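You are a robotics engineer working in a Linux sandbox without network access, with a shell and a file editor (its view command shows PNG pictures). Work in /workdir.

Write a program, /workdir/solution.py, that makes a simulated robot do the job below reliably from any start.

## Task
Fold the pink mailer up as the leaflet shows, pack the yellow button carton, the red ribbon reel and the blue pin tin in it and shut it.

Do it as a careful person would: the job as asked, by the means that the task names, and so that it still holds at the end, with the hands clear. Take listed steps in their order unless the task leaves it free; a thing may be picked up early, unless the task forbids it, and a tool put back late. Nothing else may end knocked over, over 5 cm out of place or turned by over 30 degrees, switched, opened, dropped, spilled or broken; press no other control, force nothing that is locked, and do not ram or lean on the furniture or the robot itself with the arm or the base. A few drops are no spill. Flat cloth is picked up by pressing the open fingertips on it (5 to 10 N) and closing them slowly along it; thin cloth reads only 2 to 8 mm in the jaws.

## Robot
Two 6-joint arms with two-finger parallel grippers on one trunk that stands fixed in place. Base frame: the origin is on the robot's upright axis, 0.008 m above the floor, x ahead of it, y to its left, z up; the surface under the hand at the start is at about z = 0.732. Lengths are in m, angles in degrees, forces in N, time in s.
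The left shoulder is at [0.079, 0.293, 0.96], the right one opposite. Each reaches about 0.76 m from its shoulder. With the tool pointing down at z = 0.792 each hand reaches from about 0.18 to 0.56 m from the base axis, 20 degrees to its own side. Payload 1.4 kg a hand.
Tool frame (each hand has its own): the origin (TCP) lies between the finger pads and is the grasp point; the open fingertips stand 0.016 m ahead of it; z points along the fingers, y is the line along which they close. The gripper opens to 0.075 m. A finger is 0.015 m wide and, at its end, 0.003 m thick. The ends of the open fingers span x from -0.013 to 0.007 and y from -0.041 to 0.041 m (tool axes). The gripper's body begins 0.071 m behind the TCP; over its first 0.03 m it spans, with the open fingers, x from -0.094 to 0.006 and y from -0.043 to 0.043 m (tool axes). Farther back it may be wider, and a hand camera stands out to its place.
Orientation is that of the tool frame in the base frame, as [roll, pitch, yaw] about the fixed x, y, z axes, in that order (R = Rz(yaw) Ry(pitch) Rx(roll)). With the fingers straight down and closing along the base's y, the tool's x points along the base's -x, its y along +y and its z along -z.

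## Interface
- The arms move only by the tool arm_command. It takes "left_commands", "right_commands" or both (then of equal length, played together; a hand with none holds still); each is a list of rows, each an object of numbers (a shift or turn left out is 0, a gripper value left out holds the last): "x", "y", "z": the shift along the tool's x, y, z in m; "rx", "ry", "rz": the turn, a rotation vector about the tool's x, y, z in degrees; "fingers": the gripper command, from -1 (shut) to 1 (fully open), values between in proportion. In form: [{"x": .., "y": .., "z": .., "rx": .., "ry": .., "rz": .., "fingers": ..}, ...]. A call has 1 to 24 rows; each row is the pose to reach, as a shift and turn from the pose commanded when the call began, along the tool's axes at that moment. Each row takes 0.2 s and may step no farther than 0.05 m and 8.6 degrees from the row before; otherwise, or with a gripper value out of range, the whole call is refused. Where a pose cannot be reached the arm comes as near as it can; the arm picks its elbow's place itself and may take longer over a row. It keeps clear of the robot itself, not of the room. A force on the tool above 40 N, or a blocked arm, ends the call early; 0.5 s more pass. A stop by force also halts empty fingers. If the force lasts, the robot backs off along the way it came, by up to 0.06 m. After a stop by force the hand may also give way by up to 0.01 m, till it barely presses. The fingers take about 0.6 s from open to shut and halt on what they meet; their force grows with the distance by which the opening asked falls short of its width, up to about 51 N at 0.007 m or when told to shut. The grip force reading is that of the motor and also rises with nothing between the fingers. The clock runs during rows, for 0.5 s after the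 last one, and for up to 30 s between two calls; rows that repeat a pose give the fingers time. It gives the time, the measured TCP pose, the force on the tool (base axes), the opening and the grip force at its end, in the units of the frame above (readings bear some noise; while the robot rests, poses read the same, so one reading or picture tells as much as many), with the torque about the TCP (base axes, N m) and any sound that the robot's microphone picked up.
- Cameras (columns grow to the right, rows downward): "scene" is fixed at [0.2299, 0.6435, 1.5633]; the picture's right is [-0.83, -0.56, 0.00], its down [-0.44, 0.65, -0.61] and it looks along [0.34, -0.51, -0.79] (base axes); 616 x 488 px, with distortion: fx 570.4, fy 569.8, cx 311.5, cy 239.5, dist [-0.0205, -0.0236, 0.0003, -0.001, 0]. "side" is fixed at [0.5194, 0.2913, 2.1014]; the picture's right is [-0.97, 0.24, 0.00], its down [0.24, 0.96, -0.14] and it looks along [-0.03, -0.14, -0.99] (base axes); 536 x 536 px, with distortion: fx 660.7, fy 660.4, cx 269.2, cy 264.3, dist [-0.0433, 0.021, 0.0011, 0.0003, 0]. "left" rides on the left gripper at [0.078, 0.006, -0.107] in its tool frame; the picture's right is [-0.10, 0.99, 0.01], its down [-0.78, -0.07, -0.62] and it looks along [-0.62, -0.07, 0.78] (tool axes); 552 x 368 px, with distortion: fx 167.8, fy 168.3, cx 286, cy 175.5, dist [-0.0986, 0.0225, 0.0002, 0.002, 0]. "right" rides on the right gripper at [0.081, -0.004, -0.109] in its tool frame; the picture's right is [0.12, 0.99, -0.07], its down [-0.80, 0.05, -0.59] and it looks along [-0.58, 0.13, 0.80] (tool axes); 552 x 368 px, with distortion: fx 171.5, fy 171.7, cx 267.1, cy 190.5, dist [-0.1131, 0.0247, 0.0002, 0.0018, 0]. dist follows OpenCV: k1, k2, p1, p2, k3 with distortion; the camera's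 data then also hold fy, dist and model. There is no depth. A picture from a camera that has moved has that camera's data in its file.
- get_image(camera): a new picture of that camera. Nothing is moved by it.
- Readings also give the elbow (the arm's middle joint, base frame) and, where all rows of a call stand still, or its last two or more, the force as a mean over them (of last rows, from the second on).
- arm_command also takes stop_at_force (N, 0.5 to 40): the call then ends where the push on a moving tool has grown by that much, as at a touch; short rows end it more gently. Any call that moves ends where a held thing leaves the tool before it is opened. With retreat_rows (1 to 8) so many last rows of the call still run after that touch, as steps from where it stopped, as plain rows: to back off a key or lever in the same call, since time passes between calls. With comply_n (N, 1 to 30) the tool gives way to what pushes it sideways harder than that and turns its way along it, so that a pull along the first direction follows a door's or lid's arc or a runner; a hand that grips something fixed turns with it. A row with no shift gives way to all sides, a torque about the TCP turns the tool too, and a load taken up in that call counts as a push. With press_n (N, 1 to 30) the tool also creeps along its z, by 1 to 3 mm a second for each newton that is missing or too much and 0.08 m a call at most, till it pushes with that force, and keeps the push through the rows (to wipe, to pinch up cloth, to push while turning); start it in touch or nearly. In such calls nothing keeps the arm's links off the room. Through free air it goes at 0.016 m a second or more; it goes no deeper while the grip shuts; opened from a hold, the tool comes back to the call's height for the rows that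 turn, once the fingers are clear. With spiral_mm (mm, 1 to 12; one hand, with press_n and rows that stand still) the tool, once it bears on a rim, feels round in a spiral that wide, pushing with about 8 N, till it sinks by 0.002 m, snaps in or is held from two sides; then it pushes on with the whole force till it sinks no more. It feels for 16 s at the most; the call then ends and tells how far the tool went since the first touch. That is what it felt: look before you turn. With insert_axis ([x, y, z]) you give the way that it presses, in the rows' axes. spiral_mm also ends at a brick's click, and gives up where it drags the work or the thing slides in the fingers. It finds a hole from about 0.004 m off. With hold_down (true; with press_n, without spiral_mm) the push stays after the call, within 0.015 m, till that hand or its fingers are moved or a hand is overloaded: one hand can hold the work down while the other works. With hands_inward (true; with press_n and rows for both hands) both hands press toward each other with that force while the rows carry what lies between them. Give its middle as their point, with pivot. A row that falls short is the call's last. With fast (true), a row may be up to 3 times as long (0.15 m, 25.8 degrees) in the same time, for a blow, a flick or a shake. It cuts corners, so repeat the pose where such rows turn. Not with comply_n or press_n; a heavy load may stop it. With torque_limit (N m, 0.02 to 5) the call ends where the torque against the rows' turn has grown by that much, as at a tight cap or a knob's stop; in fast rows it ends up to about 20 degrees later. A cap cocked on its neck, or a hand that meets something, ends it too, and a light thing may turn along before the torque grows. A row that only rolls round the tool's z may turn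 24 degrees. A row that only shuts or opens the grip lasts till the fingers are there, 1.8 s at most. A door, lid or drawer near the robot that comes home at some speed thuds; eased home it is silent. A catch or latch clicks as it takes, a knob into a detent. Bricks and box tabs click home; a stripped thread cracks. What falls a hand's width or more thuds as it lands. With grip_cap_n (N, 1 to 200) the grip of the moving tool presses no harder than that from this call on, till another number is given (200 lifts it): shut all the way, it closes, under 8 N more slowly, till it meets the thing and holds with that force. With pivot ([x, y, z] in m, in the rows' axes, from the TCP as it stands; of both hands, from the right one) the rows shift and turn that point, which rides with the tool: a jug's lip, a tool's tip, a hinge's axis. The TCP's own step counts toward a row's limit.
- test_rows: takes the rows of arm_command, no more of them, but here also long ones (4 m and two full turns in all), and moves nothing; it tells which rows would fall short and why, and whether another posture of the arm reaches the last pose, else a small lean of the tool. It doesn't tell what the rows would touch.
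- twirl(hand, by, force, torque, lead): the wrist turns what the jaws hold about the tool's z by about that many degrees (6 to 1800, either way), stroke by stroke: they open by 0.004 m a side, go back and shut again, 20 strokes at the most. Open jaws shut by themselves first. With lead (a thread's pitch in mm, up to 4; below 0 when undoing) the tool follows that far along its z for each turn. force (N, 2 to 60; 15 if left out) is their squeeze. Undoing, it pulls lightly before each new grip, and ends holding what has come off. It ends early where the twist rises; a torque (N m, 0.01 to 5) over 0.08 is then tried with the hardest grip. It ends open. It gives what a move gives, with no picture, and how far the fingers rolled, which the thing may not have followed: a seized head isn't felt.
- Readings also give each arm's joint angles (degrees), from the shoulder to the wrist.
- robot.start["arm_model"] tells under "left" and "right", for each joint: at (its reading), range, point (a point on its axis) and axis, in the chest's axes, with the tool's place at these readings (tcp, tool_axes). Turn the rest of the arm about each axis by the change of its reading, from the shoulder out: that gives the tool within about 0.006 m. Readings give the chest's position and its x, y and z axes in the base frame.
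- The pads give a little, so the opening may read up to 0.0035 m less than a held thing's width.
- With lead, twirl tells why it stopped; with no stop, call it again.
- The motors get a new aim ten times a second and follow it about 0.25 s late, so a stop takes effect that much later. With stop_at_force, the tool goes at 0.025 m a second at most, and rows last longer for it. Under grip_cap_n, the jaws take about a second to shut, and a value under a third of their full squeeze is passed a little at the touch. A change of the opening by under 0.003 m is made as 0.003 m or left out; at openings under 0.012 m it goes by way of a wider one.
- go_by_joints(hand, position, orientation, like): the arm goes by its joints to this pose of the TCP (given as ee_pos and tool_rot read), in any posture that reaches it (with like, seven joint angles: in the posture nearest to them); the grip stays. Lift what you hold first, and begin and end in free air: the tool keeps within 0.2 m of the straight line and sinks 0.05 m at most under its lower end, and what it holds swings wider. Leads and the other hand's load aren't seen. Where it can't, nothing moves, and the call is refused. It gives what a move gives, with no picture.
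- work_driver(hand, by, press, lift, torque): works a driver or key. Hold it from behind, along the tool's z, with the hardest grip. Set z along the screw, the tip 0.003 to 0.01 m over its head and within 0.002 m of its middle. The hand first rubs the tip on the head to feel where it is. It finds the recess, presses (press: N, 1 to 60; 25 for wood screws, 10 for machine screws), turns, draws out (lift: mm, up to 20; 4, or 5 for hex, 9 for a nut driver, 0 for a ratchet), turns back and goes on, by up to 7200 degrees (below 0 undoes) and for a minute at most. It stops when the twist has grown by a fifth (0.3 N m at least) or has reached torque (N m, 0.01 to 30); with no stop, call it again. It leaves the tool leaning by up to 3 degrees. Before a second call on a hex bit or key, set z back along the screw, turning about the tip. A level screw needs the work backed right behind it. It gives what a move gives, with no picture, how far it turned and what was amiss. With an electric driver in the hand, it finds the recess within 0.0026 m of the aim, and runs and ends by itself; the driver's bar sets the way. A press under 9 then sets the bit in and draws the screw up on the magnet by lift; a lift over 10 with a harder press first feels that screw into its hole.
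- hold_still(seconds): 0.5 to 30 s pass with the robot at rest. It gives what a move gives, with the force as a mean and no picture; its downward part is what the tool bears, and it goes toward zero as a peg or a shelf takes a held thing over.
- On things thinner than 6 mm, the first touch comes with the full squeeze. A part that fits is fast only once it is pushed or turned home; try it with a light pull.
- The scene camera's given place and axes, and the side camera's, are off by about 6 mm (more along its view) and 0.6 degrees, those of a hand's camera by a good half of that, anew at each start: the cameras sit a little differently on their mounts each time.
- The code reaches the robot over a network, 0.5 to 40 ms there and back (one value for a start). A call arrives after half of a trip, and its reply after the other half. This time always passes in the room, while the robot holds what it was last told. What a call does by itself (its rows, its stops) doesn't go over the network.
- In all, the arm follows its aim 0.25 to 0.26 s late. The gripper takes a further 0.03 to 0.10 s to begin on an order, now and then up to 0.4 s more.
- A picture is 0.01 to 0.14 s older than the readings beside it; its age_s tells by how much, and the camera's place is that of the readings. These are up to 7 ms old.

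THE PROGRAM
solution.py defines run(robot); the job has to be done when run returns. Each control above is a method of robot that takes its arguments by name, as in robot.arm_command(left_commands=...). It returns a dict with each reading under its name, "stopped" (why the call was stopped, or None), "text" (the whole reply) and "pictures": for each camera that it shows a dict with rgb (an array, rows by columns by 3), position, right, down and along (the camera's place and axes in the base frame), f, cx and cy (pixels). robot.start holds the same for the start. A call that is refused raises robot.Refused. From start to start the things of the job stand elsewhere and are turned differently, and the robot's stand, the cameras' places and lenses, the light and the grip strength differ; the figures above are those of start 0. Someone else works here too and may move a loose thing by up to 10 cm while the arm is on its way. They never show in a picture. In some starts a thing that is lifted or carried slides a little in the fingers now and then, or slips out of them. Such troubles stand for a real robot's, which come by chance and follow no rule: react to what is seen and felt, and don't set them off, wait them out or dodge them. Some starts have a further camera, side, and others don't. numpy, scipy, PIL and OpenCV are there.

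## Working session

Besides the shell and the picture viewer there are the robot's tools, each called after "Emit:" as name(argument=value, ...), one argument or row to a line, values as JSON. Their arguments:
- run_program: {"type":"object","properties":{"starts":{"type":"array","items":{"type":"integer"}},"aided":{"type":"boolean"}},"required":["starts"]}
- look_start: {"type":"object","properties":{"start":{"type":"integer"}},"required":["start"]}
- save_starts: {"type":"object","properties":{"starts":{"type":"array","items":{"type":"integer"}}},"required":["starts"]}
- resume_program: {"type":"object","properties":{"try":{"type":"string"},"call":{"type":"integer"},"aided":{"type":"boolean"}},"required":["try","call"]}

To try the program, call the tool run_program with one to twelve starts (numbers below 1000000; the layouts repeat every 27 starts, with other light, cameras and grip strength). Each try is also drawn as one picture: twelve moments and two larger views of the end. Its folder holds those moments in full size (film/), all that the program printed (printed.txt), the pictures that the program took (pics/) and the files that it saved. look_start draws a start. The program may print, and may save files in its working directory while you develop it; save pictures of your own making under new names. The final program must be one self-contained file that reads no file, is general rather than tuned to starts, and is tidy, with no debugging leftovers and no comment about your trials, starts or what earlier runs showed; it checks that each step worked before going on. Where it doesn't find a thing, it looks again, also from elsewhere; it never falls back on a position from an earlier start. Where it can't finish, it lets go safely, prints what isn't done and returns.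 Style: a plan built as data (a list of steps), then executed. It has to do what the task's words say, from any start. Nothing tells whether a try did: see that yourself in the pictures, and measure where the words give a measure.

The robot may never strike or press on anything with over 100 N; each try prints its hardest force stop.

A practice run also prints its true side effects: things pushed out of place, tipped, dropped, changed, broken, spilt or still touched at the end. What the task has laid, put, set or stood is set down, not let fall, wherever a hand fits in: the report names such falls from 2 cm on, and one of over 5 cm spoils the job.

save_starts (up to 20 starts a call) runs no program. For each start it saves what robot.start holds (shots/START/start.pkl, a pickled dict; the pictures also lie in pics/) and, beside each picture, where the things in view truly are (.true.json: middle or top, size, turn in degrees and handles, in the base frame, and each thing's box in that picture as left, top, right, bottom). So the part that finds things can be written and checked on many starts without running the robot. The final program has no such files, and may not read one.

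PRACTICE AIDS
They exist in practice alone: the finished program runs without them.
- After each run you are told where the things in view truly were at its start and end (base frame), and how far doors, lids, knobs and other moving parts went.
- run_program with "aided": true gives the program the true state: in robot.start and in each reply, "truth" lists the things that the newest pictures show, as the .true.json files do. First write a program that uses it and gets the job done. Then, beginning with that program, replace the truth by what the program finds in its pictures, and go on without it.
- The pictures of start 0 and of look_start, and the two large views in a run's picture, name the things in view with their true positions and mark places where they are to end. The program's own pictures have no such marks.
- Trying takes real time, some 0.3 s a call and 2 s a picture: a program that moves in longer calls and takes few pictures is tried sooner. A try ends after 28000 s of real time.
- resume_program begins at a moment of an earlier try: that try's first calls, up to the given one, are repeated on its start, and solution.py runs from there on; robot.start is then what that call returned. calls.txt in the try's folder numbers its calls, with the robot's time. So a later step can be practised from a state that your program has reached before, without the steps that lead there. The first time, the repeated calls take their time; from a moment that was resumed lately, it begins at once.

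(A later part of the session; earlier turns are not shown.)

```bash
cd /workdir && cat src/j_lid.py src/z_plan.py src/hooks.py; cat lg.sh mv.sh callno.sh
```

```text
from i_packing import *


# ---------------------------------------------------------------- the lid

HINGE = np.array([59, 5, 63.2])
POST = Way((-14, 30, 150), leaning(-90, 15, 34))


def along(angle):
    """The direction of a panel that has come so far from upright toward the front."""
    return rot(Y, -angle) @ Z


def fold_wing(hand):
    """Sweeps a wing of the upright lid inward, well past square."""
    def at(angle, push=0):
        swung = rot(Z, angle)
        place = (interp(angle, (0, 12, 60, 100, 150), (61, 51, 49, 60, 67)), 82, 115) + swung @ (3, 37, 0)
        axes = leaning(interp(angle, (0, 120), (55, 70)), interp(angle, (0, 70, 150), (-15, -5, 35)), 52)
        return Way(place, axes, 0, -push * swung @ X)

    hand.swing(at(0).but((20, 45, 20)))
    hand.go(at(0).but(20 * X), speed=90)
    hand.follow([at(0)] + [at(angle, 2.8) for angle in (12, 26, 40, 55, 70, 85, 100)], within=8)
    hand.follow([at(angle, 2.5) for angle in (115, 130, 142, 154)], within=4)
    hand.job.wait(SETTING_TIME)
    hand.go(*(at(angle) for angle in (135, 115, 95, 80)), at(80).but((0, 60, 10)), speed=70)
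    hand.park()
    hand.job.expect({f'{hand.side} wing': 88})
    hand.job.look({f'{hand.side} wing': range(0, 111, 6)})


def bend_tuck(hand):
    """Takes the tuck flap by its faces and rolls it toward the front."""
    def at(lid, tuck, gap=0, twist=0):
        place = HINGE + 51 * Y + 114.6 * along(lid - 1) + 23 * along(lid + tuck - 1)
        return Way(place, leaning(-90, lid + tuck, 56), gap, torque=-twist * Y)

    now = hand.job.mailer.folds['lid'], hand.job.mailer.folds['tuck']
    hand.swing(at(*now, 40).back(75))
    hand.go(at(*now, 40), speed=80)
    hand.go(at(*now, 12), at(*now), grip=35)
    if not 1 < hand.width < 8:
        raise Trouble('the tuck flap is not between the fingers')
    hand.go(*(at(*stage, twist=.2) for stage in np.linspace(now, (-26, 106), 6)[1:]), spin=45)
    hand.job.wait(2 * SETTING_TIME)
    hand.go(at(-14, 86), at(-3, 68), at(-3, 68, 24), at(-3, 68, 24).back(75), speed=80, spin=50)
    hand.park()
    hand.job.expect({'lid': -4, 'tuck': 59})
    hand.job.look({'lid': range(-16, 9, 4), 'tuck': range(0, 91, 10)})


def straddle(lid, tuck, on_tuck=0, on_lid=0, gap=None):
    """One finger outside the tuck flap, the other on the lid's back."""
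    pitch, inward = max(-8, lid - 32), along(lid + 90)
    reach = 114.6 * along(lid) + 40 * along(lid + tuck) - HALF_CARD * along(lid + tuck + 90)
    gap = gap or (reach @ inward + HALF_CARD) / (along(pitch + 90) @ inward)
    return one_finger(HINGE + reach, leaning(-90, pitch, 45), gap, X, on_tuck * along(lid + tuck + 90) + on_lid * inward)


def lower_lid(hand):
    """Bends the tuck flap past square against the other hand, and brings the lid down with it held so."""
    job, other = hand.job, hand.other
    lid, tuck = job.mailer.folds['lid'], job.mailer.folds['tuck']
    over = straddle(lid, tuck, gap=65)
    other.swing(POST.but((-40, 90, 20)))
    hand.swing(over.but((0, 90, 35)))
    job.check()
    other.go(POST.but(-30 * X), POST, speed=90)
    hand.go(over.but(30 * Z), over.but(8 * Z), speed=80)
    stages = (4, tuck + 4, 1), (7, 75, 2.5), (6, 86, 3.5), (6, 96, 4)
    hand.follow([straddle(*stage, gap=65) for stage in stages], grip=25)
    other.go(POST.but(-30 * X), POST.but((-40, 150, 0)), speed=120)
    hand.follow([straddle(angle, interp(angle, (10, 40, 70), (106, 112, 112)), 3, 2.5) for angle in range(10, 71, 10)])


def shut_lid(hand):
    """Brings the lid down and presses it home."""
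    def on_lid(lid, pitch, gap, push, radius=78):
        place = HINGE + radius * along(lid) - HALF_CARD * along(lid + 90)
        return one_finger(place, leaning(-90, pitch, 45), gap, -X, push * along(lid + 90))

    job = hand.job
    if job.mailer.folds['lid'] < 64:
        lower_lid(hand)
        hand.go(on_lid(73, 22, 50, 3), on_lid(75, 8, 58, 3), on_lid(78, 5, 72, 3), keep=True)
    else:
        hand.swing(on_lid(50, 3, 72, 0).but(30 * Z))
    for stage in (84, 3, 72, 4, 86), (91, 3, 72, 6, 92), (91, 3, 72, 12, 92):
        hand.go(on_lid(*stage))
    job.wait(2 * SETTING_TIME)
    hand.go(*(on_lid(angle, 3, 72, 0, 92) for angle in (90, 80, 60, 40)), on_lid(40, 3, 72, 0, 92).but((0, 90, 40)))
    hand.other.park()
    hand.park()
    job.wait(SETTING_TIME)
    job.expect({'lid': 90, 'tuck': 90})
    job.look({'lid': range(0, 93, 3)})
from j_lid import *


# ---------------------------------------------------------------- the plan

@dataclass
class Step:
    """what: in words. hold: how the other hand holds the mailer. goal: fold -> its least angle."""
    what: str
    action: callable
    side: str = None
    details: tuple = ()
    hold: Way = None
    goal: dict = field(default_factory=dict)
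    tries: int = 4


def side_steps(side):
    folded = {f'{side} outer': 80}
    return [Step(f'make room for the {side} wall', make_room, side, (FOR_SIDE_WALL[side],), CLAMP),
            Step(f'roll the {side} wall over', roll_side, side, hold=CLAMP, goal=folded),
            Step(f'lock the {side} wall', lock_side, side, hold=CLAMP, goal=folded)]


PLAN = [
    Step('find the mailer', calibrate),
    Step('slide the blank within reach', slide_blank, tries=5),
    Step('lift the front wall off the table', lift_front, 'left', goal={'front': 10}, tries=14),
    Step('fold the front wall up', fold_front, 'right', hold=ON_BASE, goal={'front': 70}),
    Step('make room for the back wall', make_room, 'right', (FOR_BACK_WALL,), CLAMP),
    Step('lift the back wall off the table', lift_back, 'right', hold=CLAMP, goal={'back': 15}),
    Step('make room for the ears', make_room, 'right', (FOR_EARS,), CLAMP),
    Step('fold the back wall up', fold_back, 'left', hold=ON_FLAP, goal={'back': 70}),
    *(Step(f'fold the {side} {wall} ear in', fold_ear, side, (wall,), ON_FLAP, {f'{side} {wall} ear': 72})
      for side in HANDS for wall in ('back', 'front')),
    *side_steps('right'),
    *side_steps('left'),
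    Step('move the box between the arms', make_room, 'left', (FOR_LID,), CLAMP),
    *(Step(f'pack the {thing.name}', pack, 'right', (thing,), tries=8) for thing in THINGS),
    *(Step(f'see that the {thing.name} still lies right', pack, 'right', (thing,)) for thing in THINGS[:-1]),
    *(Step(f'fold the {side} lid wing in', fold_wing, side, hold=CLAMP, goal={f'{side} wing': 76})
      for side in reversed(HANDS)),
    Step('bend the tuck flap', bend_tuck, 'left', hold=CLAMP, goal={'tuck': 45}),
    Step('shut the lid', shut_lid, 'right', goal={'lid': 82}),
]


def attempt(job, step):
    if step.side:
        hand = job.hands[step.side]
        hold(hand, None)
        hold(hand.other, step.hold)
        if not step.hold:
            hand.other.park()
    amiss = step.action(hand if step.side else job, *step.details)
    for name, least in step.goal.items():
        if job.mailer.folds[name] < least:
            return f'the {name} crease stands at {job.mailer.folds[name]:.0f} degrees'
    return amiss


def clear_hands(job):
    for hand in sorted(job.hands.values(), key=lambda hand: hand.holding is not None):
        with suppress(Trouble):
            hand.let_go()


def carry_out(job, step):
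    """Tries a step till it is seen to have worked. Gives what was amiss last, or None."""
    for _ in range(step.tries):
        try:
            amiss = attempt(job, step)
        except Trouble as trouble:
            amiss = str(trouble)
            clear_hands(job)
        if not amiss:
            return None
        print(f'{step.what}: {amiss}')
    return amiss


def run(robot):
    job = Job(robot)
    for number, step in enumerate(PLAN):
        if carry_out(job, step):
            clear_hands(job)
            print('Not done:', '; '.join(left.what for left in PLAN[number:]))
            return
    print('The mailer is folded, packed and shut.')
"""development only: logging against the truth, saving, resuming"""
import pickle,glob,time,traceback,sys,copy
import z_plan as Zp
from z_plan import *
import f_job, e_hand
np.set_printoptions(precision=1,suppress=True,linewidth=220)
NAME={'front wall':'front','back wall':'back','tuck flap':'tuck'}
for w in HANDS: NAME.update({f'{w} outer wall':f'{w} outer',f'{w} wall top':f'{w} top',f'{w} inner wall':f'{w} inner',f'{w} lid wing':f'{w} wing'})
def short(k): p=k.split(); return k if len(p)==1 else p[0][0].upper()+(p[1][0]+p[2] if len(p)==3 else p[1])
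f0=lambda v,n=0:','.join(f'{x:.{n}f}' for x in v)
class Spy:
    def __init__(s,robot):
        s.r=robot; s.start=robot.start; s.Refused=getattr(robot,'Refused',KeyError); s.n=s.k=0; s.T={}; s.ang={}; s.told={}; s.off=None; s.note(robot.start)
    def note(s,o):
        if 'clock' in o: s.last=o
        for t in o.get('truth',[]):
            n=t['name'].replace('pink mailer ',''); s.T[n]=t
            if 'now' in t: s.ang[NAME.get(n,n)]=t['now']
    def __getattr__(s,k):
        if k.startswith('__'): raise AttributeError(k)
        def f(**kw):
            o=getattr(s.r,k)(**kw); s.n+=1; s.note(o)
            for p in o.get('pictures',{}).values(): p['n']=s.k; s.k+=1
            extra={k:v for k,v in o.items() if k not in s.start and 'allow a turn' not in k and 'mean force' not in k and k not in('stops so far','truth','taken')}
            if extra: log('EXTRA',extra)
            return o
        return f
SPY=None; JOB=None; OVERRIDE=False; SAVE=True
def log(*a): print(f"#{SPY.n} {SPY.last['clock']:.0f}s",*a,file=open('log.txt','a'))
def true_mailer():
    t=SPY.T['pink mailer']; m=Mailer(np.array(t['centre'])*1000,t['yaw']+90).folded(SPY.ang)
    if SPY.off: m=replace(m,origin=to_own(m.origin),yaw=m.yaw+SPY.off[1].yaw-SPY.off[0].yaw)
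    return m
def to_own(p): a,b=SPY.off; return b.origin+rot(Z,b.yaw-a.yaw)@(p-a.origin)
def changes():
    new={k:v for k,v in SPY.ang.items() if abs(v-SPY.told.get(k,0))>(1 if 'top' in k else 2.5)}; SPY.told.update(new); return ' '.join(f'{short(k)}={v:.0f}' for k,v in sorted(new.items()))
_look,_play,_fit,_attempt=Job.look,Job.play,f_job.fit,Zp.attempt
Q=[0]
def fit_(*a): r=_fit(*a); Q[0]=r[1]; return r
f_job.fit=fit_
def slim(v): return dict(picture={k:x for k,x in v.picture.items() if k!='rgb'},pose=v.pose,slack=v.slack,rods=v.rods,cast=v.cast)
def look(job,*scans,**kw):
    before=job.mailer; views=_look(job,*scans,**kw); m=job.mailer; t=None
    if SPY.T:
        if not SPY.off: SPY.off=(true_mailer(),before)
        t=true_mailer(); bad={k:t.folds[k] for k in m.folds if abs(m.folds[k]-t.folds[k])>6}; d=np.r_[(m.origin-t.origin)[:2],m.yaw-t.yaw]
        if bad or abs(d).max()>1.9 or Q[0]<.65: log(f'  look q{Q[0]:.2f}',f0(d,1),*[f'{short(k)} {m.folds[k]:.0f}/{v:.0f}' for k,v in bad.items()])
        if OVERRIDE and bad: job.mailer=job.frame=m.folded(bad)
    if SAVE: pickle.dump(dict(n=SPY.n,views=[slim(v) for v in views],before=before,after=m,true=t,scans=scans,loose=set(job.loose),T=SPY.T,off=SPY.off),open('looks.pkl','ab'))
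    return views
def play(job,tracks,grip=None):
    try: _play(job,tracks,grip)
    finally:
        out=[]
        for h in tracks:
            tip,_,pv,sp=h.true(h.angles); give=np.hstack([cross(sp,tip-pv),50*sp])/1000/STIFFNESS[:,None]; eff=np.linalg.lstsq(give,h.load+h.goal-h.angles,rcond=.02)[0][:3]@h.frame
            out.append(f"{h.side[0]} {f0((tip-job.frame.origin)@h.frame)} e{f0((tip-h.true(h.goal)[0])@h.frame)} f{f0(eff)} g{h.width:.0f}")
        fr=[f for f in traceback.extract_stack() if '/src/' in f.filename and f.filename.split('/')[-1][0] in 'ghij' and 'hooks' not in f.filename]
        c=''
        if SPY.off: t=true_mailer(); c='c'+f0(np.r_[(t.origin-job.frame.origin)@rot(Z,job.frame.yaw),t.yaw-job.frame.yaw])
        print(f"#{SPY.n}",f'{fr[-1].name}:{fr[-1].lineno}' if fr else '-',*out,c,changes(),file=open('moves.txt','a'))
def attempt(job,step):
    a0=dict(SPY.ang); r='?'
    try: r=_attempt(job,step); return r
    except Exception as e: r=repr(e)[:150]+str([f'{f.name}:{f.lineno}' for f in traceback.extract_tb(e.__traceback__) if 'hooks' not in f.filename][1:4]); raise
    finally:
        m=job.mailer
        log(f'[{PLAN.index(step) if step in PLAN else ""}]',step.action.__name__,step.side or '',*[d for d in step.details if isinstance(d,str)],'FAIL '+r if r else 'ok',f0(np.r_[m.origin[:2],m.yaw]) if m else '',*[f'{short(k)}={v:.0f}' for k,v in SPY.ang.items() if abs(v-a0.get(k,0))>2.5])
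Job.look,Job.play,Zp.attempt=look,play,attempt
import g_survey
_gfit,_cal=g_survey.fit,Arm.calibrate
def gfit(*a):
    r=_gfit(*a); v=a[1][-1]; print(f'fit q{r[1]:.2f}',f0(turn(v.axes@v.pose[0].T),1),f0(v.eye-v.pose[1]),file=open('cal.txt','a')); return r
def cal(s,sights): r=_cal(s,sights); print(f'  cal {r:.2f}',file=open('cal.txt','a')); return r
g_survey.fit,Arm.calibrate=gfit,cal
_table=Table.__init__
def table(s,blank,views): pickle.dump((blank,[slim(v) for v in views]),open('table.pkl','wb')); _table(s,blank,views)
Table.__init__=table
def save(job,i):
    r,job.robot=job.robot,None; pickle.dump(dict(job=job,i=i,clock=SPY.last['clock'],spy={k:getattr(SPY,k) for k in('n','T','ang','told','off')},holding={s:[k for k,v in vars(Zp).items() if v is h.holding][0] if h.holding else None for s,h in job.hands.items()}),open('states.pkl','ab')); job.robot=r
def pickles(f):
    f=open(f,'rb')
    while True:
        try: yield pickle.load(f)
        except EOFError: return
def begin(robot,run=None):
    global SPY,JOB
    SPY=Spy(robot)
    if robot.start['clock']<1: JOB=Job(SPY); return JOB,0
    q=np.array(robot.start['left_joint angles'])[JOINTS]
    d=min((d for f in glob.glob(f'/workdir/runs/{run}*/states.pkl') for d in pickles(f)),key=lambda d:abs(d['clock']-robot.start['clock'])+10*abs(d['job'].hands['left'].readings-q).sum())
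    JOB=d['job']; JOB.robot=SPY; SPY.__dict__.update(d['spy']); SPY.note(robot.start); log('resumed',d['i'],d['clock'],f0(JOB.hands['left'].readings-q,1))
    for s,k in d['holding'].items(): JOB.hands[s].holding=k and vars(Zp)[k]
    return JOB,d['i']
def main(robot,run=None,until=99,override=False,tries=None,plan=None):
    global OVERRIDE; OVERRIDE=override
    job,i=begin(robot,run); t=time.time()
    try:
        for i,step in list(enumerate(PLAN))[i:until] if plan is None else enumerate(plan,i):
            if tries: step.tries=min(step.tries,tries if step.tries<6 else 8)
            if Zp.carry_out(job,step): log('GAVE UP'); break
            save(job,i+1)
    except Exception: log('CRASH',traceback.format_exc()[-700:])
    log('end real %.0f cpu %.0f'%(time.time()-t,time.process_time())); return job
#!/bin/bash
# lg.sh RUN: failures and the fold results in short
cd /workdir; for d in runs/$1*; do echo "== $d $(grep -E '\] .* ok' $d/log.txt | sed -E 's/^#[0-9]+ [0-9]+s \[([0-9]+)\].* ok [-0-9,]+/\1:/' | grep = | tr '\n' ' ')"; grep -E 'FAIL|EXTRA|CRASH|Error' $d/log.txt | grep -v "'heard': 'click" | sed 's/the \(left\|right\) hand is caught on something/caught/; s/Trouble//' | cut -c1-${2:-170}; done; date +%H:%M
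#!/bin/bash
# mv.sh RUN from to
awk -v a=$2 -v b=$3 '{n=substr($1,2)+0; if(n>=a&&n<=b) print}' /workdir/runs/$1*/moves.txt | sed 's/-0\b/0/g' | cut -c1-${4:-140}
#!/bin/bash
# callno.sh run step : the call number at which that step ended well
cd /workdir; python3 - "$@" <<'PY'
import sys; sys.path[:0]=['/workdir/src']
import hooks
for run in sys.argv[2:]:
    C=[l.split() for l in open(f'runs/{run}/calls.txt') if l.split() and l.split()[0].isdigit()]
    for d in hooks.pickles(f'runs/{run}/states.pkl'):
        if d['i']==int(sys.argv[1])+1: print(run,'n',d['spy']['n'],'clock',d['clock'],[' '.join(c[:2]+c[3:4]) for c in C if abs(int(c[0])-d['spy']['n'])<2],'of',C[-1][0])
PY
```

```bash
cd /workdir && cat src/d_vision.py
```

```text
from c_mailer import *


# ---------------------------------------------------------------- seeing the mailer

def ramp(value, low, high):
    return np.clip((value - low) / (high - low), 0, 1)


def pinkness(colour):
    red, blue = colour[..., 0], colour[..., 1]
    return ramp(red, .07, .15) * ramp(red, .85, .7) * ramp(blue, -.22, -.12)


def greyness(colour):
    return ramp(abs(colour[..., :2]).max(-1), .16, .1)


class View:
    """One picture, with the camera's pose and the rods of the arms that may be in its way.

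    Colours are kept as log red/green, log blue/green and a little of the log brightness.
    slack is how far the pose may be off (degrees, millimetres).
    """

    def __init__(self, picture, pose, slack, rods, cast=0):
        self.picture, self.pose, self.slack, self.rods, self.cast = picture, pose, slack, rods, cast
        self.axes, self.eye = pose
        red, green, blue = cv2.split(np.log(
            cv2.GaussianBlur(np.float32(picture['rgb']), (0, 0), .6) + 8))
        self.colour = np.float32(np.dstack([red - green, blue - green, .35 * red]) - cast)

    def project(self, points):
        lens = self.picture
        k1, k2, p1, p2, k3 = lens.get('dist', [0] * 5)
        x, y, depth = np.moveaxis((points - self.eye) @ self.axes, -1, 0)
        x, y = x / np.maximum(depth, 1), y / np.maximum(depth, 1)
        r = np.minimum(x * x + y * y, 9)
        gain = 1 + r * (k1 + r * (k2 + r * k3))
        column = lens['f'] * (x * gain + 2 * p1 * x * y + p2 * (r + 2 * x * x))
        row = lens.get('fy', lens['f']) * (y * gain + p1 * (r + 2 * y * y) + 2 * p2 * x * y)
        sound = (depth > 10) & (r < 9) & (1 + r * (3 * k1 + 5 * k2 * r) > .2)
        return np.where(sound[..., None], np.stack([column, row], -1) + (lens['cx'], lens['cy']), -999)

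    def shows(self, pixels):
        return ((pixels > 4) & (pixels < np.array(self.colour.shape[1::-1]) - 5)).all(-1)

    def sample(self, pixels):
        if not pixels.size:
            return np.zeros(pixels.shape[:-1] + (3,))
        return cv2.remap(self.colour, np.float32(pixels), None, cv2.INTER_LINEAR,
                         borderMode=cv2.BORDER_REPLICATE)

    def colours(self, points):
        """The colour toward each point, and whether the point is in plain sight."""
        pixels = self.project(points)
        return self.sample(pixels[None])[0], self.shows(pixels) & ~self.hidden(points)

    def hidden(self, points):
        """Which points lie behind an arm, or close beside it."""
        start, end, radius = self.rods[:, :3], self.rods[:, 3:6], self.rods[:, 6] + 6
        rays = (points - self.eye)[:, None]
        along = unit(rays)
        offset, span = start - self.eye, end - start
        flat = span - dot(span, along)[..., None] * along
        nearest = offset + np.clip(-dot(offset, flat) / (dot(flat, flat) + 1e-9), 0, 1)[..., None] * span
        depth = np.clip(dot(nearest, along), 0, norm(rays, axis=-1))
        return (norm(nearest - depth[..., None] * along, axis=-1) < radius).any(1)


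class Edges:
    """The points on the mailer's edges that a view should show."""

    def __init__(self, view, mailer, among=slice(None)):
        panel, flat, cut = BLANK.panel[among], BLANK.point[among], BLANK.cut[among]
        turns, shifts = (part[panel] for part in mailer.frames())
        point, out = dot(turns, flat[:, None]) + shifts, dot(turns, BLANK.normal[among, None])
        face, ray = turns[..., 2], unit(point - view.eye)
        lift = -HALF_CARD * np.sign(dot(face, ray)) * np.where(cut & (dot(out, ray) < 0), .4, 1)
        flat, point = flat + lift[:, None] * Z, point + lift[:, None] * face
        across = unit(cross(ray, cross(face, out)))
        across *= np.sign(dot(across, out))[:, None]
        pixel = view.project(point)
        tangent = view.project(point + cross(face, out)) - pixel
        normal = unit(tangent[:, ::-1] * (1, -1))
        scale = dot(view.project(point + across) - pixel, normal)
        normal, scale = normal * np.sign(scale)[:, None], abs(scale) + 1e-6
        behind = mailer.first_hit(view.eye, point + across * (2 + 3 / scale)[:, None])
        keep = view.shows(pixel) & (mailer.first_hit(view.eye, point - 2 * out) == panel)
        crease = abs(dot(mailer.frames()[0][behind, :, 2], face)) < .85
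        keep &= (abs(dot(face, ray)) > .12) & (cut | crease | (behind < 0))
        keep[keep] = ~view.hidden(point[keep])
        self.view, self.panel, self.flat, self.pixel = view, panel[keep], flat[keep], pixel[keep]
        self.normal, self.scale, self.outline = normal[keep], scale[keep], behind[keep] < 0
        self.weight = np.minimum(norm(tangent[keep], axis=1), 1)

    def search(self, reach):
        """Where the picture has each edge, within so many pixels, and how clearly (0 to 1)."""
        steps = np.arange(-2 * reach - 6, 2 * reach + 7) / 2
        colour = self.view.sample(self.pixel[:, None] + steps[:, None] * self.normal[:, None])
        pink, steps = pinkness(colour), steps[5:-5]
        change = norm(colour[:, 6:-4] - colour[:, 4:-6], axis=-1)
        score = change * pink[:, 1:-9] * (1 - self.outline[:, None] * pink[:, 10:])
        best = 1 + (score * (1 - .5 * (steps / (reach + 1)) ** 2))[:, 1:-1].argmax(1)
        rows = np.arange(len(best))
        before, at, after = (change[rows, best + k] for k in (-1, 0, 1))
        fine = np.clip((after - before) / np.maximum(2 * at - before - after, 1e-6), -2, 2) / 4
        return steps[best] + fine, ramp(score[rows, best], .015, .06)


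def fit(mailer, views, slack, reaches):
    """Lays the model's edges on those in the views, and moves the cameras within their slack.

    slack: how far x, y, yaw and each fold may be off. Gives the mailer, the share of its outline
    that is borne out, and how firmly the pictures fix the last camera's pose.
    """
    slack = np.r_[slack, np.repeat([view.slack for view in views], 3)]
    moved = np.zeros(len(slack))
    for view in views:
        view.axes, view.eye = view.pose
    for reach in reaches:
        found = []
        for view in views:
            edges = Edges(view, mailer)
            pixels = int(np.ceil(max(2, reach * np.median(np.r_[edges.scale, .5]))))
            offset, clear = edges.search(pixels)
            weight = clear * edges.weight * np.where(edges.outline, 1, .4 * (reach <= 4))
            found.append((edges, edges.pixel + offset[:, None] * edges.normal, clear, weight, pixels))
        for _ in range(2):
            firm, pull, borne, whole = np.zeros((len(slack),) * 2), np.zeros(len(slack)), 0, 20
            for i, (edges, seen, clear, weight, pixels) in enumerate(found):
                miss, slope = edge_slopes(mailer, edges, seen)
                rows = np.zeros((len(miss), len(slack)))
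                own = slope.shape[1] - 6
                rows[:, np.r_[:own, own + 6 * i:own + 6 * i + 6]] = slope
                weight = .5 * weight / (1 + (miss / (.4 + pixels / 5)) ** 2)
                firm, pull = firm + rows.T * weight @ rows, pull + rows.T @ (weight * miss)
                borne += (edges.weight * edges.outline) @ ((abs(miss) < 2) & (clear > .3))
                whole += edges.weight @ edges.outline
            step = np.linalg.solve(firm * np.outer(slack, slack) + np.eye(len(slack)), pull * slack - moved)
            moved, step = moved + step, step * slack
            folds = {name: angle + more for (name, angle), more in zip(mailer.folds.items(), step[3:])}
            mailer = Mailer(mailer.origin + (*step[:2], 0), mailer.yaw + step[2], folds)
            for view, change in zip(views, step[own:].reshape(-1, 6)):
                view.axes, view.eye = rotation(change[:3]) @ view.axes, view.eye + change[3:]
    return mailer, borne / whole, firm[-6:, -6:]


def edge_slopes(mailer, edges, seen):
    """How far each edge is from where it is seen, and how it moves with the mailer and the camera."""
    view, (turns, shifts) = edges.view, mailer.frames()
    point = mailer.place(edges.panel, edges.flat)
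    pixel = view.project(point)
    slope = np.stack([dot(view.project(point + .1 * e) - pixel, edges.normal) * 10 for e in (X, Y, Z)], 1)
    slope *= view.shows(pixel)[:, None]

    def about(pivot):
        return np.radians(cross(point - pivot, slope))

    folds = [about(turns[i] @ pivot + shifts[i]) @ turns[i] @ axis * BLANK.carries[i, edges.panel]
             for i, (_, pivot, axis) in enumerate(BLANK.creases, 1)]
    return dot(seen - pixel, edges.normal), np.column_stack(
        [slope[:, :2], about(mailer.origin)[:, 2], *folds, -about(view.eye), -slope])


def scan_folds(mailer, views, angles):
    """The mailer with the named folds at whichever of their angles the views bear out best."""
    trials = [mailer.folded(dict(zip(angles, trial))) for trial in product(*angles.values())]
    moving = BLANK.carries[[BLANK.names.index(name) for name in angles]].any(0)[BLANK.panel]
    swept = np.vstack([trial.place(BLANK.panel[moving][::4], BLANK.point[moving][::4]) for trial in trials])
    return trials[np.argmax(sum(support(view, trials, swept) for view in views))]


def support(view, trials, swept):
    """How well each trial's pink area and inner edges agree with the view, around some points."""
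    rays = swept - view.eye
    ahead = unit(rays.mean(0))
    plane = np.linalg.svd(ahead[None])[2][1:]
    flat = rays @ plane.T / np.maximum(rays @ ahead, 30)[:, None]
    cell = max(1.2 / view.picture['f'], np.sqrt(np.ptp(flat, axis=0).prod() / 5000))
    grid = np.stack(np.meshgrid(*(np.arange(c.min(), c.max() + 3 * cell, cell) - cell for c in flat.T)), -1)
    points = (view.eye + norm(rays.mean(0)) * (ahead + grid @ plane)).reshape(-1, 3)
    colour, plain = (part.reshape(grid.shape[:2] + part.shape[1:]) for part in view.colours(points))
    pink, square = pinkness(colour), np.ones((3, 3))
    step = norm(cv2.morphologyEx(colour, cv2.MORPH_GRADIENT, square), axis=-1)
    other = (1 - pink) * (1 - greyness(colour))
    area = plain * (pink - other - .2 * (1 - pink))
    edge = plain * cv2.erode(1 - other, square) * EDGE * (ramp(step, E0, E1) - E2)
    drawn = np.float32([trial.first_hit(view.eye, points).reshape(pink.shape) for trial in trials])
    area *= cv2.dilate(drawn.min(0), square, iterations=2) < 0
    return np.array([area[panels >= 0].sum() + edge[cv2.morphologyEx(panels, cv2.MORPH_GRADIENT, square) > 0].sum()
                     for panels in drawn])


EDGE, E0, E1, E2 = 2, .02, .07, .4


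def scan_place(mailer, views, reach, swing):
    """The mailer shifted and turned to where it covers the most pink."""
    panel = BLANK.panel[::7]
    shape = replace(mailer, origin=0 * Z, yaw=0).place(panel, (BLANK.point - 5 * BLANK.normal)[::7])
    steps = np.arange(-reach, reach + 1, 12)
    origins = mailer.origin + np.array(list(product(steps, steps, [0])))
    best = []
    for yaw in mailer.yaw + np.arange(-swing, swing + 1, 6):
        points = origins[:, None] + shape @ rot(Z, yaw).T
        score = 0
        for view in views:
            pixels = view.project(points)
            colour = view.sample(pixels)
            cover = np.maximum(pinkness(colour), .6 * greyness(colour))
            score = score + np.where(view.shows(pixels), cover, .6).sum(1)
        best.append((score.max(), yaw, origins[score.argmax()]))
    _, yaw, origin = max(best, key=lambda trial: trial[0])
    return replace(mailer, origin=origin, yaw=yaw)
```

```bash
cd /workdir && ./lg.sh 109 150; cat solution.py; ls runs | tail -30
```

```text
== runs/109_start13 2: front=20 3: front=83 4: front=90 5: back=30 7: front=78 back=85 Rbear=-6 Lbear=-18 8: back=75 Lbear=86 9: front=72 Lfear=87 10: Rbear=85 11: Rfear=86 back=72 12: front=89 13: Rinner=91 Router=90 Rtop=89 Rfear=90 back=88 Rbear=90 14: Rinner=86 Rtop=93 16: Louter=90 Lbear=90 Ltop=91 Linner=89 17: Ltop=94 19: Linner=86 24: Rwing=92 25: Lwing=92 26: tuck=57 27: lid=92 tuck=88 
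#99 112s [1] slide_blank  FAIL the blank did not slide all the way 378,205,5
#131 138s [2] lift_front left FAIL the front crease stands at 3 degrees 382,200,7 front=4
== runs/109_start14 2: front=23 3: front=81 4: front=90 5: back=30 7: back=85 front=78 Lbear=-18 Rbear=-6 8: back=73 Lbear=79 9: back=70 front=71 Lfear=87 10: back=74 Rbear=85 11: back=71 Rfear=86 12: front=90 
#99 111s [1] slide_blank  FAIL the blank did not slide all the way 355,179,20
#131 137s [2] lift_front left FAIL the front crease stands at 6 degrees 365,174,24 front=6
#439 501s [13] roll_side right FAIL ('right hand out of reach, approached as far as the arm can')['roll_side:238', 'go:132', 'play:54'] 382,209,8 back
#440 502s EXTRA {'right hand out of reach, approached as far as the arm can': 'row 1 (row 1: the arm would meet the other arm; short by 0.01 m and 2.0
#443 509s EXTRA {'stopped in row 2 (right hand)': 'the held thing left the tool; the commanded pose is now the measured one'}
#493 566s EXTRA {'right hand out of reach, approached as far as the arm can': 'row 1 (row 1: the arm would meet the other arm; short by 0.003 m and 2.
#493 566s [13] roll_side right FAIL ('right hand out of reach, approached as far as the arm can')['roll_side:238', 'go:132', 'play:54'] 378,198,8 back
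#494 566s EXTRA {'right hand out of reach, approached as far as the arm can': 'row 1 (row 1: the arm would meet the other arm; short by 0.01 m and 2.0
== runs/109_start15 2: front=21 3: front=84 Rfear=-6 Lfear=-6 4: front=90 5: back=31 7: front=78 back=84 Lbear=-14 lid=3 8: back=74 Lbear=84 9: front=72 Lfear=84 10: Rbear=85 11: Rfear=87 12: front=90 Lfear=5 
#116 124s [2] lift_front left FAIL the front crease stands at -0 degrees 372,193,18
#132 137s [2] lift_front left FAIL the front crease stands at -0 degrees 373,194,18
#148 150s [2] lift_front left FAIL the front crease stands at 1 degrees 375,195,18
#164 163s [2] lift_front left FAIL the front crease stands at 2 degrees 374,194,18
#312 339s EXTRA {'the left forearm leant on something, up to 6 N': ''}
#505 546s [13] roll_side right FAIL the right outer crease stands at 1 degrees 407,157,11 Rfear=70 back=83
#574 623s [13] roll_side right FAIL the right outer crease stands at 4 degrees 417,120,11 Router=3
== runs/109_start18 2: front=19 3: front=84 Rfear=-6 Lfear=-6 4: front=89 5: back=31 7: front=78 back=85 Rbear=-6 Lbear=-6 8: back=73 Lbear=85 9: front=70 Lfear=87 10: Rbear=85 
#350 403s [11] fold_ear right front FAIL the right front ear crease stands at -7 degrees 385,131,4 front=36 Rfear=-3 back=70
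#377 434s [11] fold_ear right front FAIL the right front ear crease stands at -6 degrees 385,131,4
== runs/109_start19 2: front=19 3: front=83 4: front=89 5: back=30 7: front=80 back=83 Lbear=-12 8: back=73 Lbear=84 9: front=72 Lfear=87 10: Rbear=83 11: Rfear=87 12: front=90 13: Rinner=99 Rtop=80 Router=90 Rbear=90 back=88 14: Rinner=87 Rtop=93 16: Lfear=90 Louter=90 Ltop=82 Linner=97 Lbear=90 17: Ltop=94 Linner=86 
#549 640s EXTRA {'the right forearm leant on something, up to 10 N': ''}
#550 642s EXTRA {'right hand out of reach, approached as far as the arm can': "row 4 (row 4: the arm would meet the robot's body; short by 0.01 m and 
#550 642s [19] pack right FAIL ('right hand out of reach, approached as far as the arm can')['pack:190', 'creep:166', 'play:54'] 304,167,-39
#551 644s EXTRA {'the right forearm leant on something, up to 10 N': ''}
#552 646s EXTRA {'the right forearm leant on something, up to 10 N': ''}
#553 647s EXTRA {'the right forearm leant on something, up to 10 N': ''}
#554 650s EXTRA {'the right forearm leant on something, up to 11 N': ''}
#571 681s [19] pack right FAIL ('the right hand cannot reach that far')['pack:187', 'carry:162', 'go:132'] 267,265,-73
#588 709s [19] pack right FAIL ('the right hand cannot reach that far')['pack:187', 'carry:162', 'go:132'] 268,265,-73
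#591 716s EXTRA {'heard': 'thud'}
#605 737s [19] pack right FAIL ('the right hand cannot reach that far')['pack:187', 'carry:162', 'go:132'] 268,264,-73
#608 744s EXTRA {'heard': 'thud'}
#622 765s [19] pack right FAIL ('the right hand cannot reach that far')['pack:187', 'carry:162', 'go:132'] 267,264,-73
#639 793s [19] pack right FAIL ('the right hand cannot reach that far')['pack:187', 'carry:162', 'go:132'] 267,264,-73
#642 799s EXTRA {'heard': 'thud'}
#656 821s [19] pack right FAIL ('the right hand cannot reach that far')['pack:187', 'carry:162', 'go:132'] 267,264,-73
#673 848s [19] pack right FAIL ('the right hand cannot reach that far')['pack:187', 'carry:162', 'go:132'] 267,264,-73
== runs/109_start2 2: front=19 3: front=83 4: front=88 5: back=30 7: front=79 back=84 Lbear=-17 Rbear=-6 8: back=72 Lbear=86 9: front=73 Lfear=86 10: Rbear=82 11: Rfear=88 back=70 12: front=89 13: back=88 Router=90 Rtop=84 Rbear=90 Rinner=95 14: Rtop=93 Rinner=86 16: Lfear=90 Louter=90 Ltop=87 Linner=92 Lbear=90 17: Ltop=93 
#542 619s EXTRA {'stopped in row 2 (right hand)': 'the force on the tool passed its limit at 82 N (the readings are from after the stop); the commande
#542 619s [19] pack right FAIL ('stopped in row 2 (right hand): the force on the tool passed its limit at 82 N (the readings are from after the stop);
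#552 634s [19] pack right FAIL ('the mailer is not in sight')['pack:166', 'seek:95', 'take_stock:86'] 382,106,3
#560 642s [19] pack right FAIL ('the mailer is not in sight')['pack:166', 'seek:95', 'take_stock:86'] 382,106,3
#568 650s [19] pack right FAIL ('the mailer is not in sight')['pack:166', 'seek:95', 'take_stock:86'] 382,106,3
#576 658s [19] pack right FAIL ('the mailer is not in sight')['pack:166', 'seek:95', 'take_stock:86'] 382,106,3
#584 667s [19] pack right FAIL ('the mailer is not in sight')['pack:166', 'seek:95', 'take_stock:86'] 382,106,3
#592 675s [19] pack right FAIL ('the mailer is not in sight')['pack:166', 'seek:95', 'take_stock:86'] 382,106,3
#600 683s [19] pack right FAIL ('the mailer is not in sight')['pack:166', 'seek:95', 'take_stock:86'] 382,106,3
== runs/109_start21 2: front=14 3: front=82 4: front=89 5: back=29 7: front=80 Lbear=-6 back=85 Rbear=-6 8: Lbear=85 back=74 9: Lfear=87 front=72 10: Rbear=86 11: Rfear=88 12: front=90 
#415 480s [13] roll_side right FAIL ('right hand out of reach, approached as far as the arm can')['roll_side:238', 'go:132', 'play:54'] 411,112,-3 Rin
#416 480s EXTRA {'right hand out of reach, approached as far as the arm can': 'row 1 (row 1: the arm would meet the other arm; short by 0.007 m and 2.
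#419 488s EXTRA {'the right forearm leant on something, up to 6 N': ''}
#420 490s EXTRA {'the right forearm leant on something, up to 6 N': ''}
#421 491s EXTRA {'the right forearm leant on something, up to 6 N': ''}
#422 494s EXTRA {'the right forearm leant on something, up to 6 N': ''}
#426 494s [13] roll_side right FAIL ('the mailer is not in sight')['hold:27', 'check:93', 'look:86'] 411,112,-3 Lfear=29
#427 497s EXTRA {'the right forearm leant on something, up to 6 N': ''}
#428 500s EXTRA {'the right forearm leant on something, up to 6 N': ''}
#429 503s EXTRA {'the right forearm leant on something, up to 6 N': ''}
== runs/109_start23 2: front=16 3: front=82 4: front=88 5: back=30 7: front=79 Lbear=-14 back=84 8: Lbear=85 back=74 9: Lfear=85 front=71 10: Rbear=85 11: Rfear=87 12: front=90 13: back=88 Rfear=90 Router=90 Rinner=99 Rtop=80 Rbear=90 14: Rinner=86 Rtop=93 16: Lfear=90 Louter=90 Ltop=87 Linner=93 Lbear=90 17: Ltop=93 Linner=86 24: Rwing=90 25: Lwing=92 26: tuck=60 27: lid=92 tuck=88 
== runs/109_start26 2: front=19 3: front=80 4: front=89 5: back=31 7: front=78 back=84 8: back=73 Lbear=85 9: front=70 Lfear=86 10: Rbear=86 11: Rfear=86 12: front=89 13: Rfear=90 Router=90 Rtop=84 Rinner=95 back=88 Rbear=90 14: Rtop=93 Rinner=86 16: Lfear=90 Louter=90 Ltop=88 Linner=91 Lbear=90 24: Rwing=91 25: Lwing=90 26: tuck=59 27: lid=92 tuck=88 
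#116 129s [2] lift_front left FAIL the front crease stands at -0 degrees 445,71,-4
#132 143s [2] lift_front left FAIL the front crease stands at -0 degrees 445,71,-4
#148 156s [2] lift_front left FAIL the front crease stands at 0 degrees 444,71,-4
#164 169s [2] lift_front left FAIL the front crease stands at 0 degrees 443,71,-4
#175 180s EXTRA {'stopped in row 5 (left hand)': 'the held thing left the tool; the commanded pose is now the measured one'}
#181 184s [2] lift_front left FAIL the front crease stands at 5 degrees 443,71,-4 front=5
== runs/109_start5 2: front=22 3: front=80 4: front=89 5: back=30 7: front=79 back=84 Lbear=-14 8: back=74 Lbear=85 9: front=72 Lfear=85 10: Rbear=83 11: Rfear=88 12: front=89 13: Router=90 Rtop=83 back=88 Rinner=96 Rbear=90 14: Rtop=93 Rinner=86 16: Lfear=90 Louter=90 Ltop=85 Linner=94 Lbear=90 17: Ltop=93 
#116 129s [2] lift_front left FAIL the front crease stands at 5 degrees 383,173,5 front=5
#558 640s [19] pack right FAIL the yellow button carton had to be moved first 382,63,3 Linner=86
#567 656s [19] pack right FAIL the yellow button carton had to be moved first 382,63,3
#576 672s [19] pack right FAIL the yellow button carton had to be moved first 382,63,3
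#585 688s [19] pack right FAIL the yellow button carton had to be moved first 382,62,3
#594 704s [19] pack right FAIL the yellow button carton had to be moved first 382,63,3
#603 719s [19] pack right FAIL the yellow button carton had to be moved first 382,62,3
#612 735s [19] pack right FAIL the yellow button carton had to be moved first 382,63,3
#621 751s [19] pack right FAIL the yellow button carton had to be moved first 382,62,3
== runs/109_start8 2: front=20 3: front=83 4: front=89 5: back=30 
#99 111s [1] slide_blank  FAIL the blank did not slide all the way 373,216,5
#229 234s [7] fold_back left FAIL ('the mailer is not in sight')['hold:18', 'look:86'] 377,224,3 front=75
#238 244s [7] fold_back left FAIL ('the mailer is not in sight')['hold:21', 'check:93', 'look:86'] 377,224,3
== runs/109_start9 2: front=22 3: front=82 4: front=89 5: back=30 7: front=78 back=83 Lbear=-12 8: back=74 Lbear=85 9: front=70 Lfear=87 10: Rbear=85 11: Rfear=87 12: front=90 13: Rfear=90 Router=90 Rtop=88 Rinner=91 back=88 Rbear=90 14: Rtop=93 Rinner=87 16: Lfear=90 Louter=90 Ltop=93 Linner=87 Lbear=90 24: Rwing=90 25: Lwing=90 26: tuck=59 27: lid=92 tuck=88 
#116 128s [2] lift_front left FAIL the front crease stands at 4 degrees 399,157,3 front=5
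22:48
import sys; sys.path[:0]=['/workdir/src']
import hooks
def run(robot): hooks.main(robot,override=True,tries=2)
101_start12
102_start0
102_start15
102_start20
102_start24
102_start5
102_start6
103_start0
104_start0
105_start15
105_start23
105_start3
105_start5
105_start6
105_start8
106_start5
107_start5
108_start5
109_start13
109_start14
109_start15
109_start18
109_start19
109_start2
109_start21
109_start23
109_start26
109_start5
109_start8
109_start9
```

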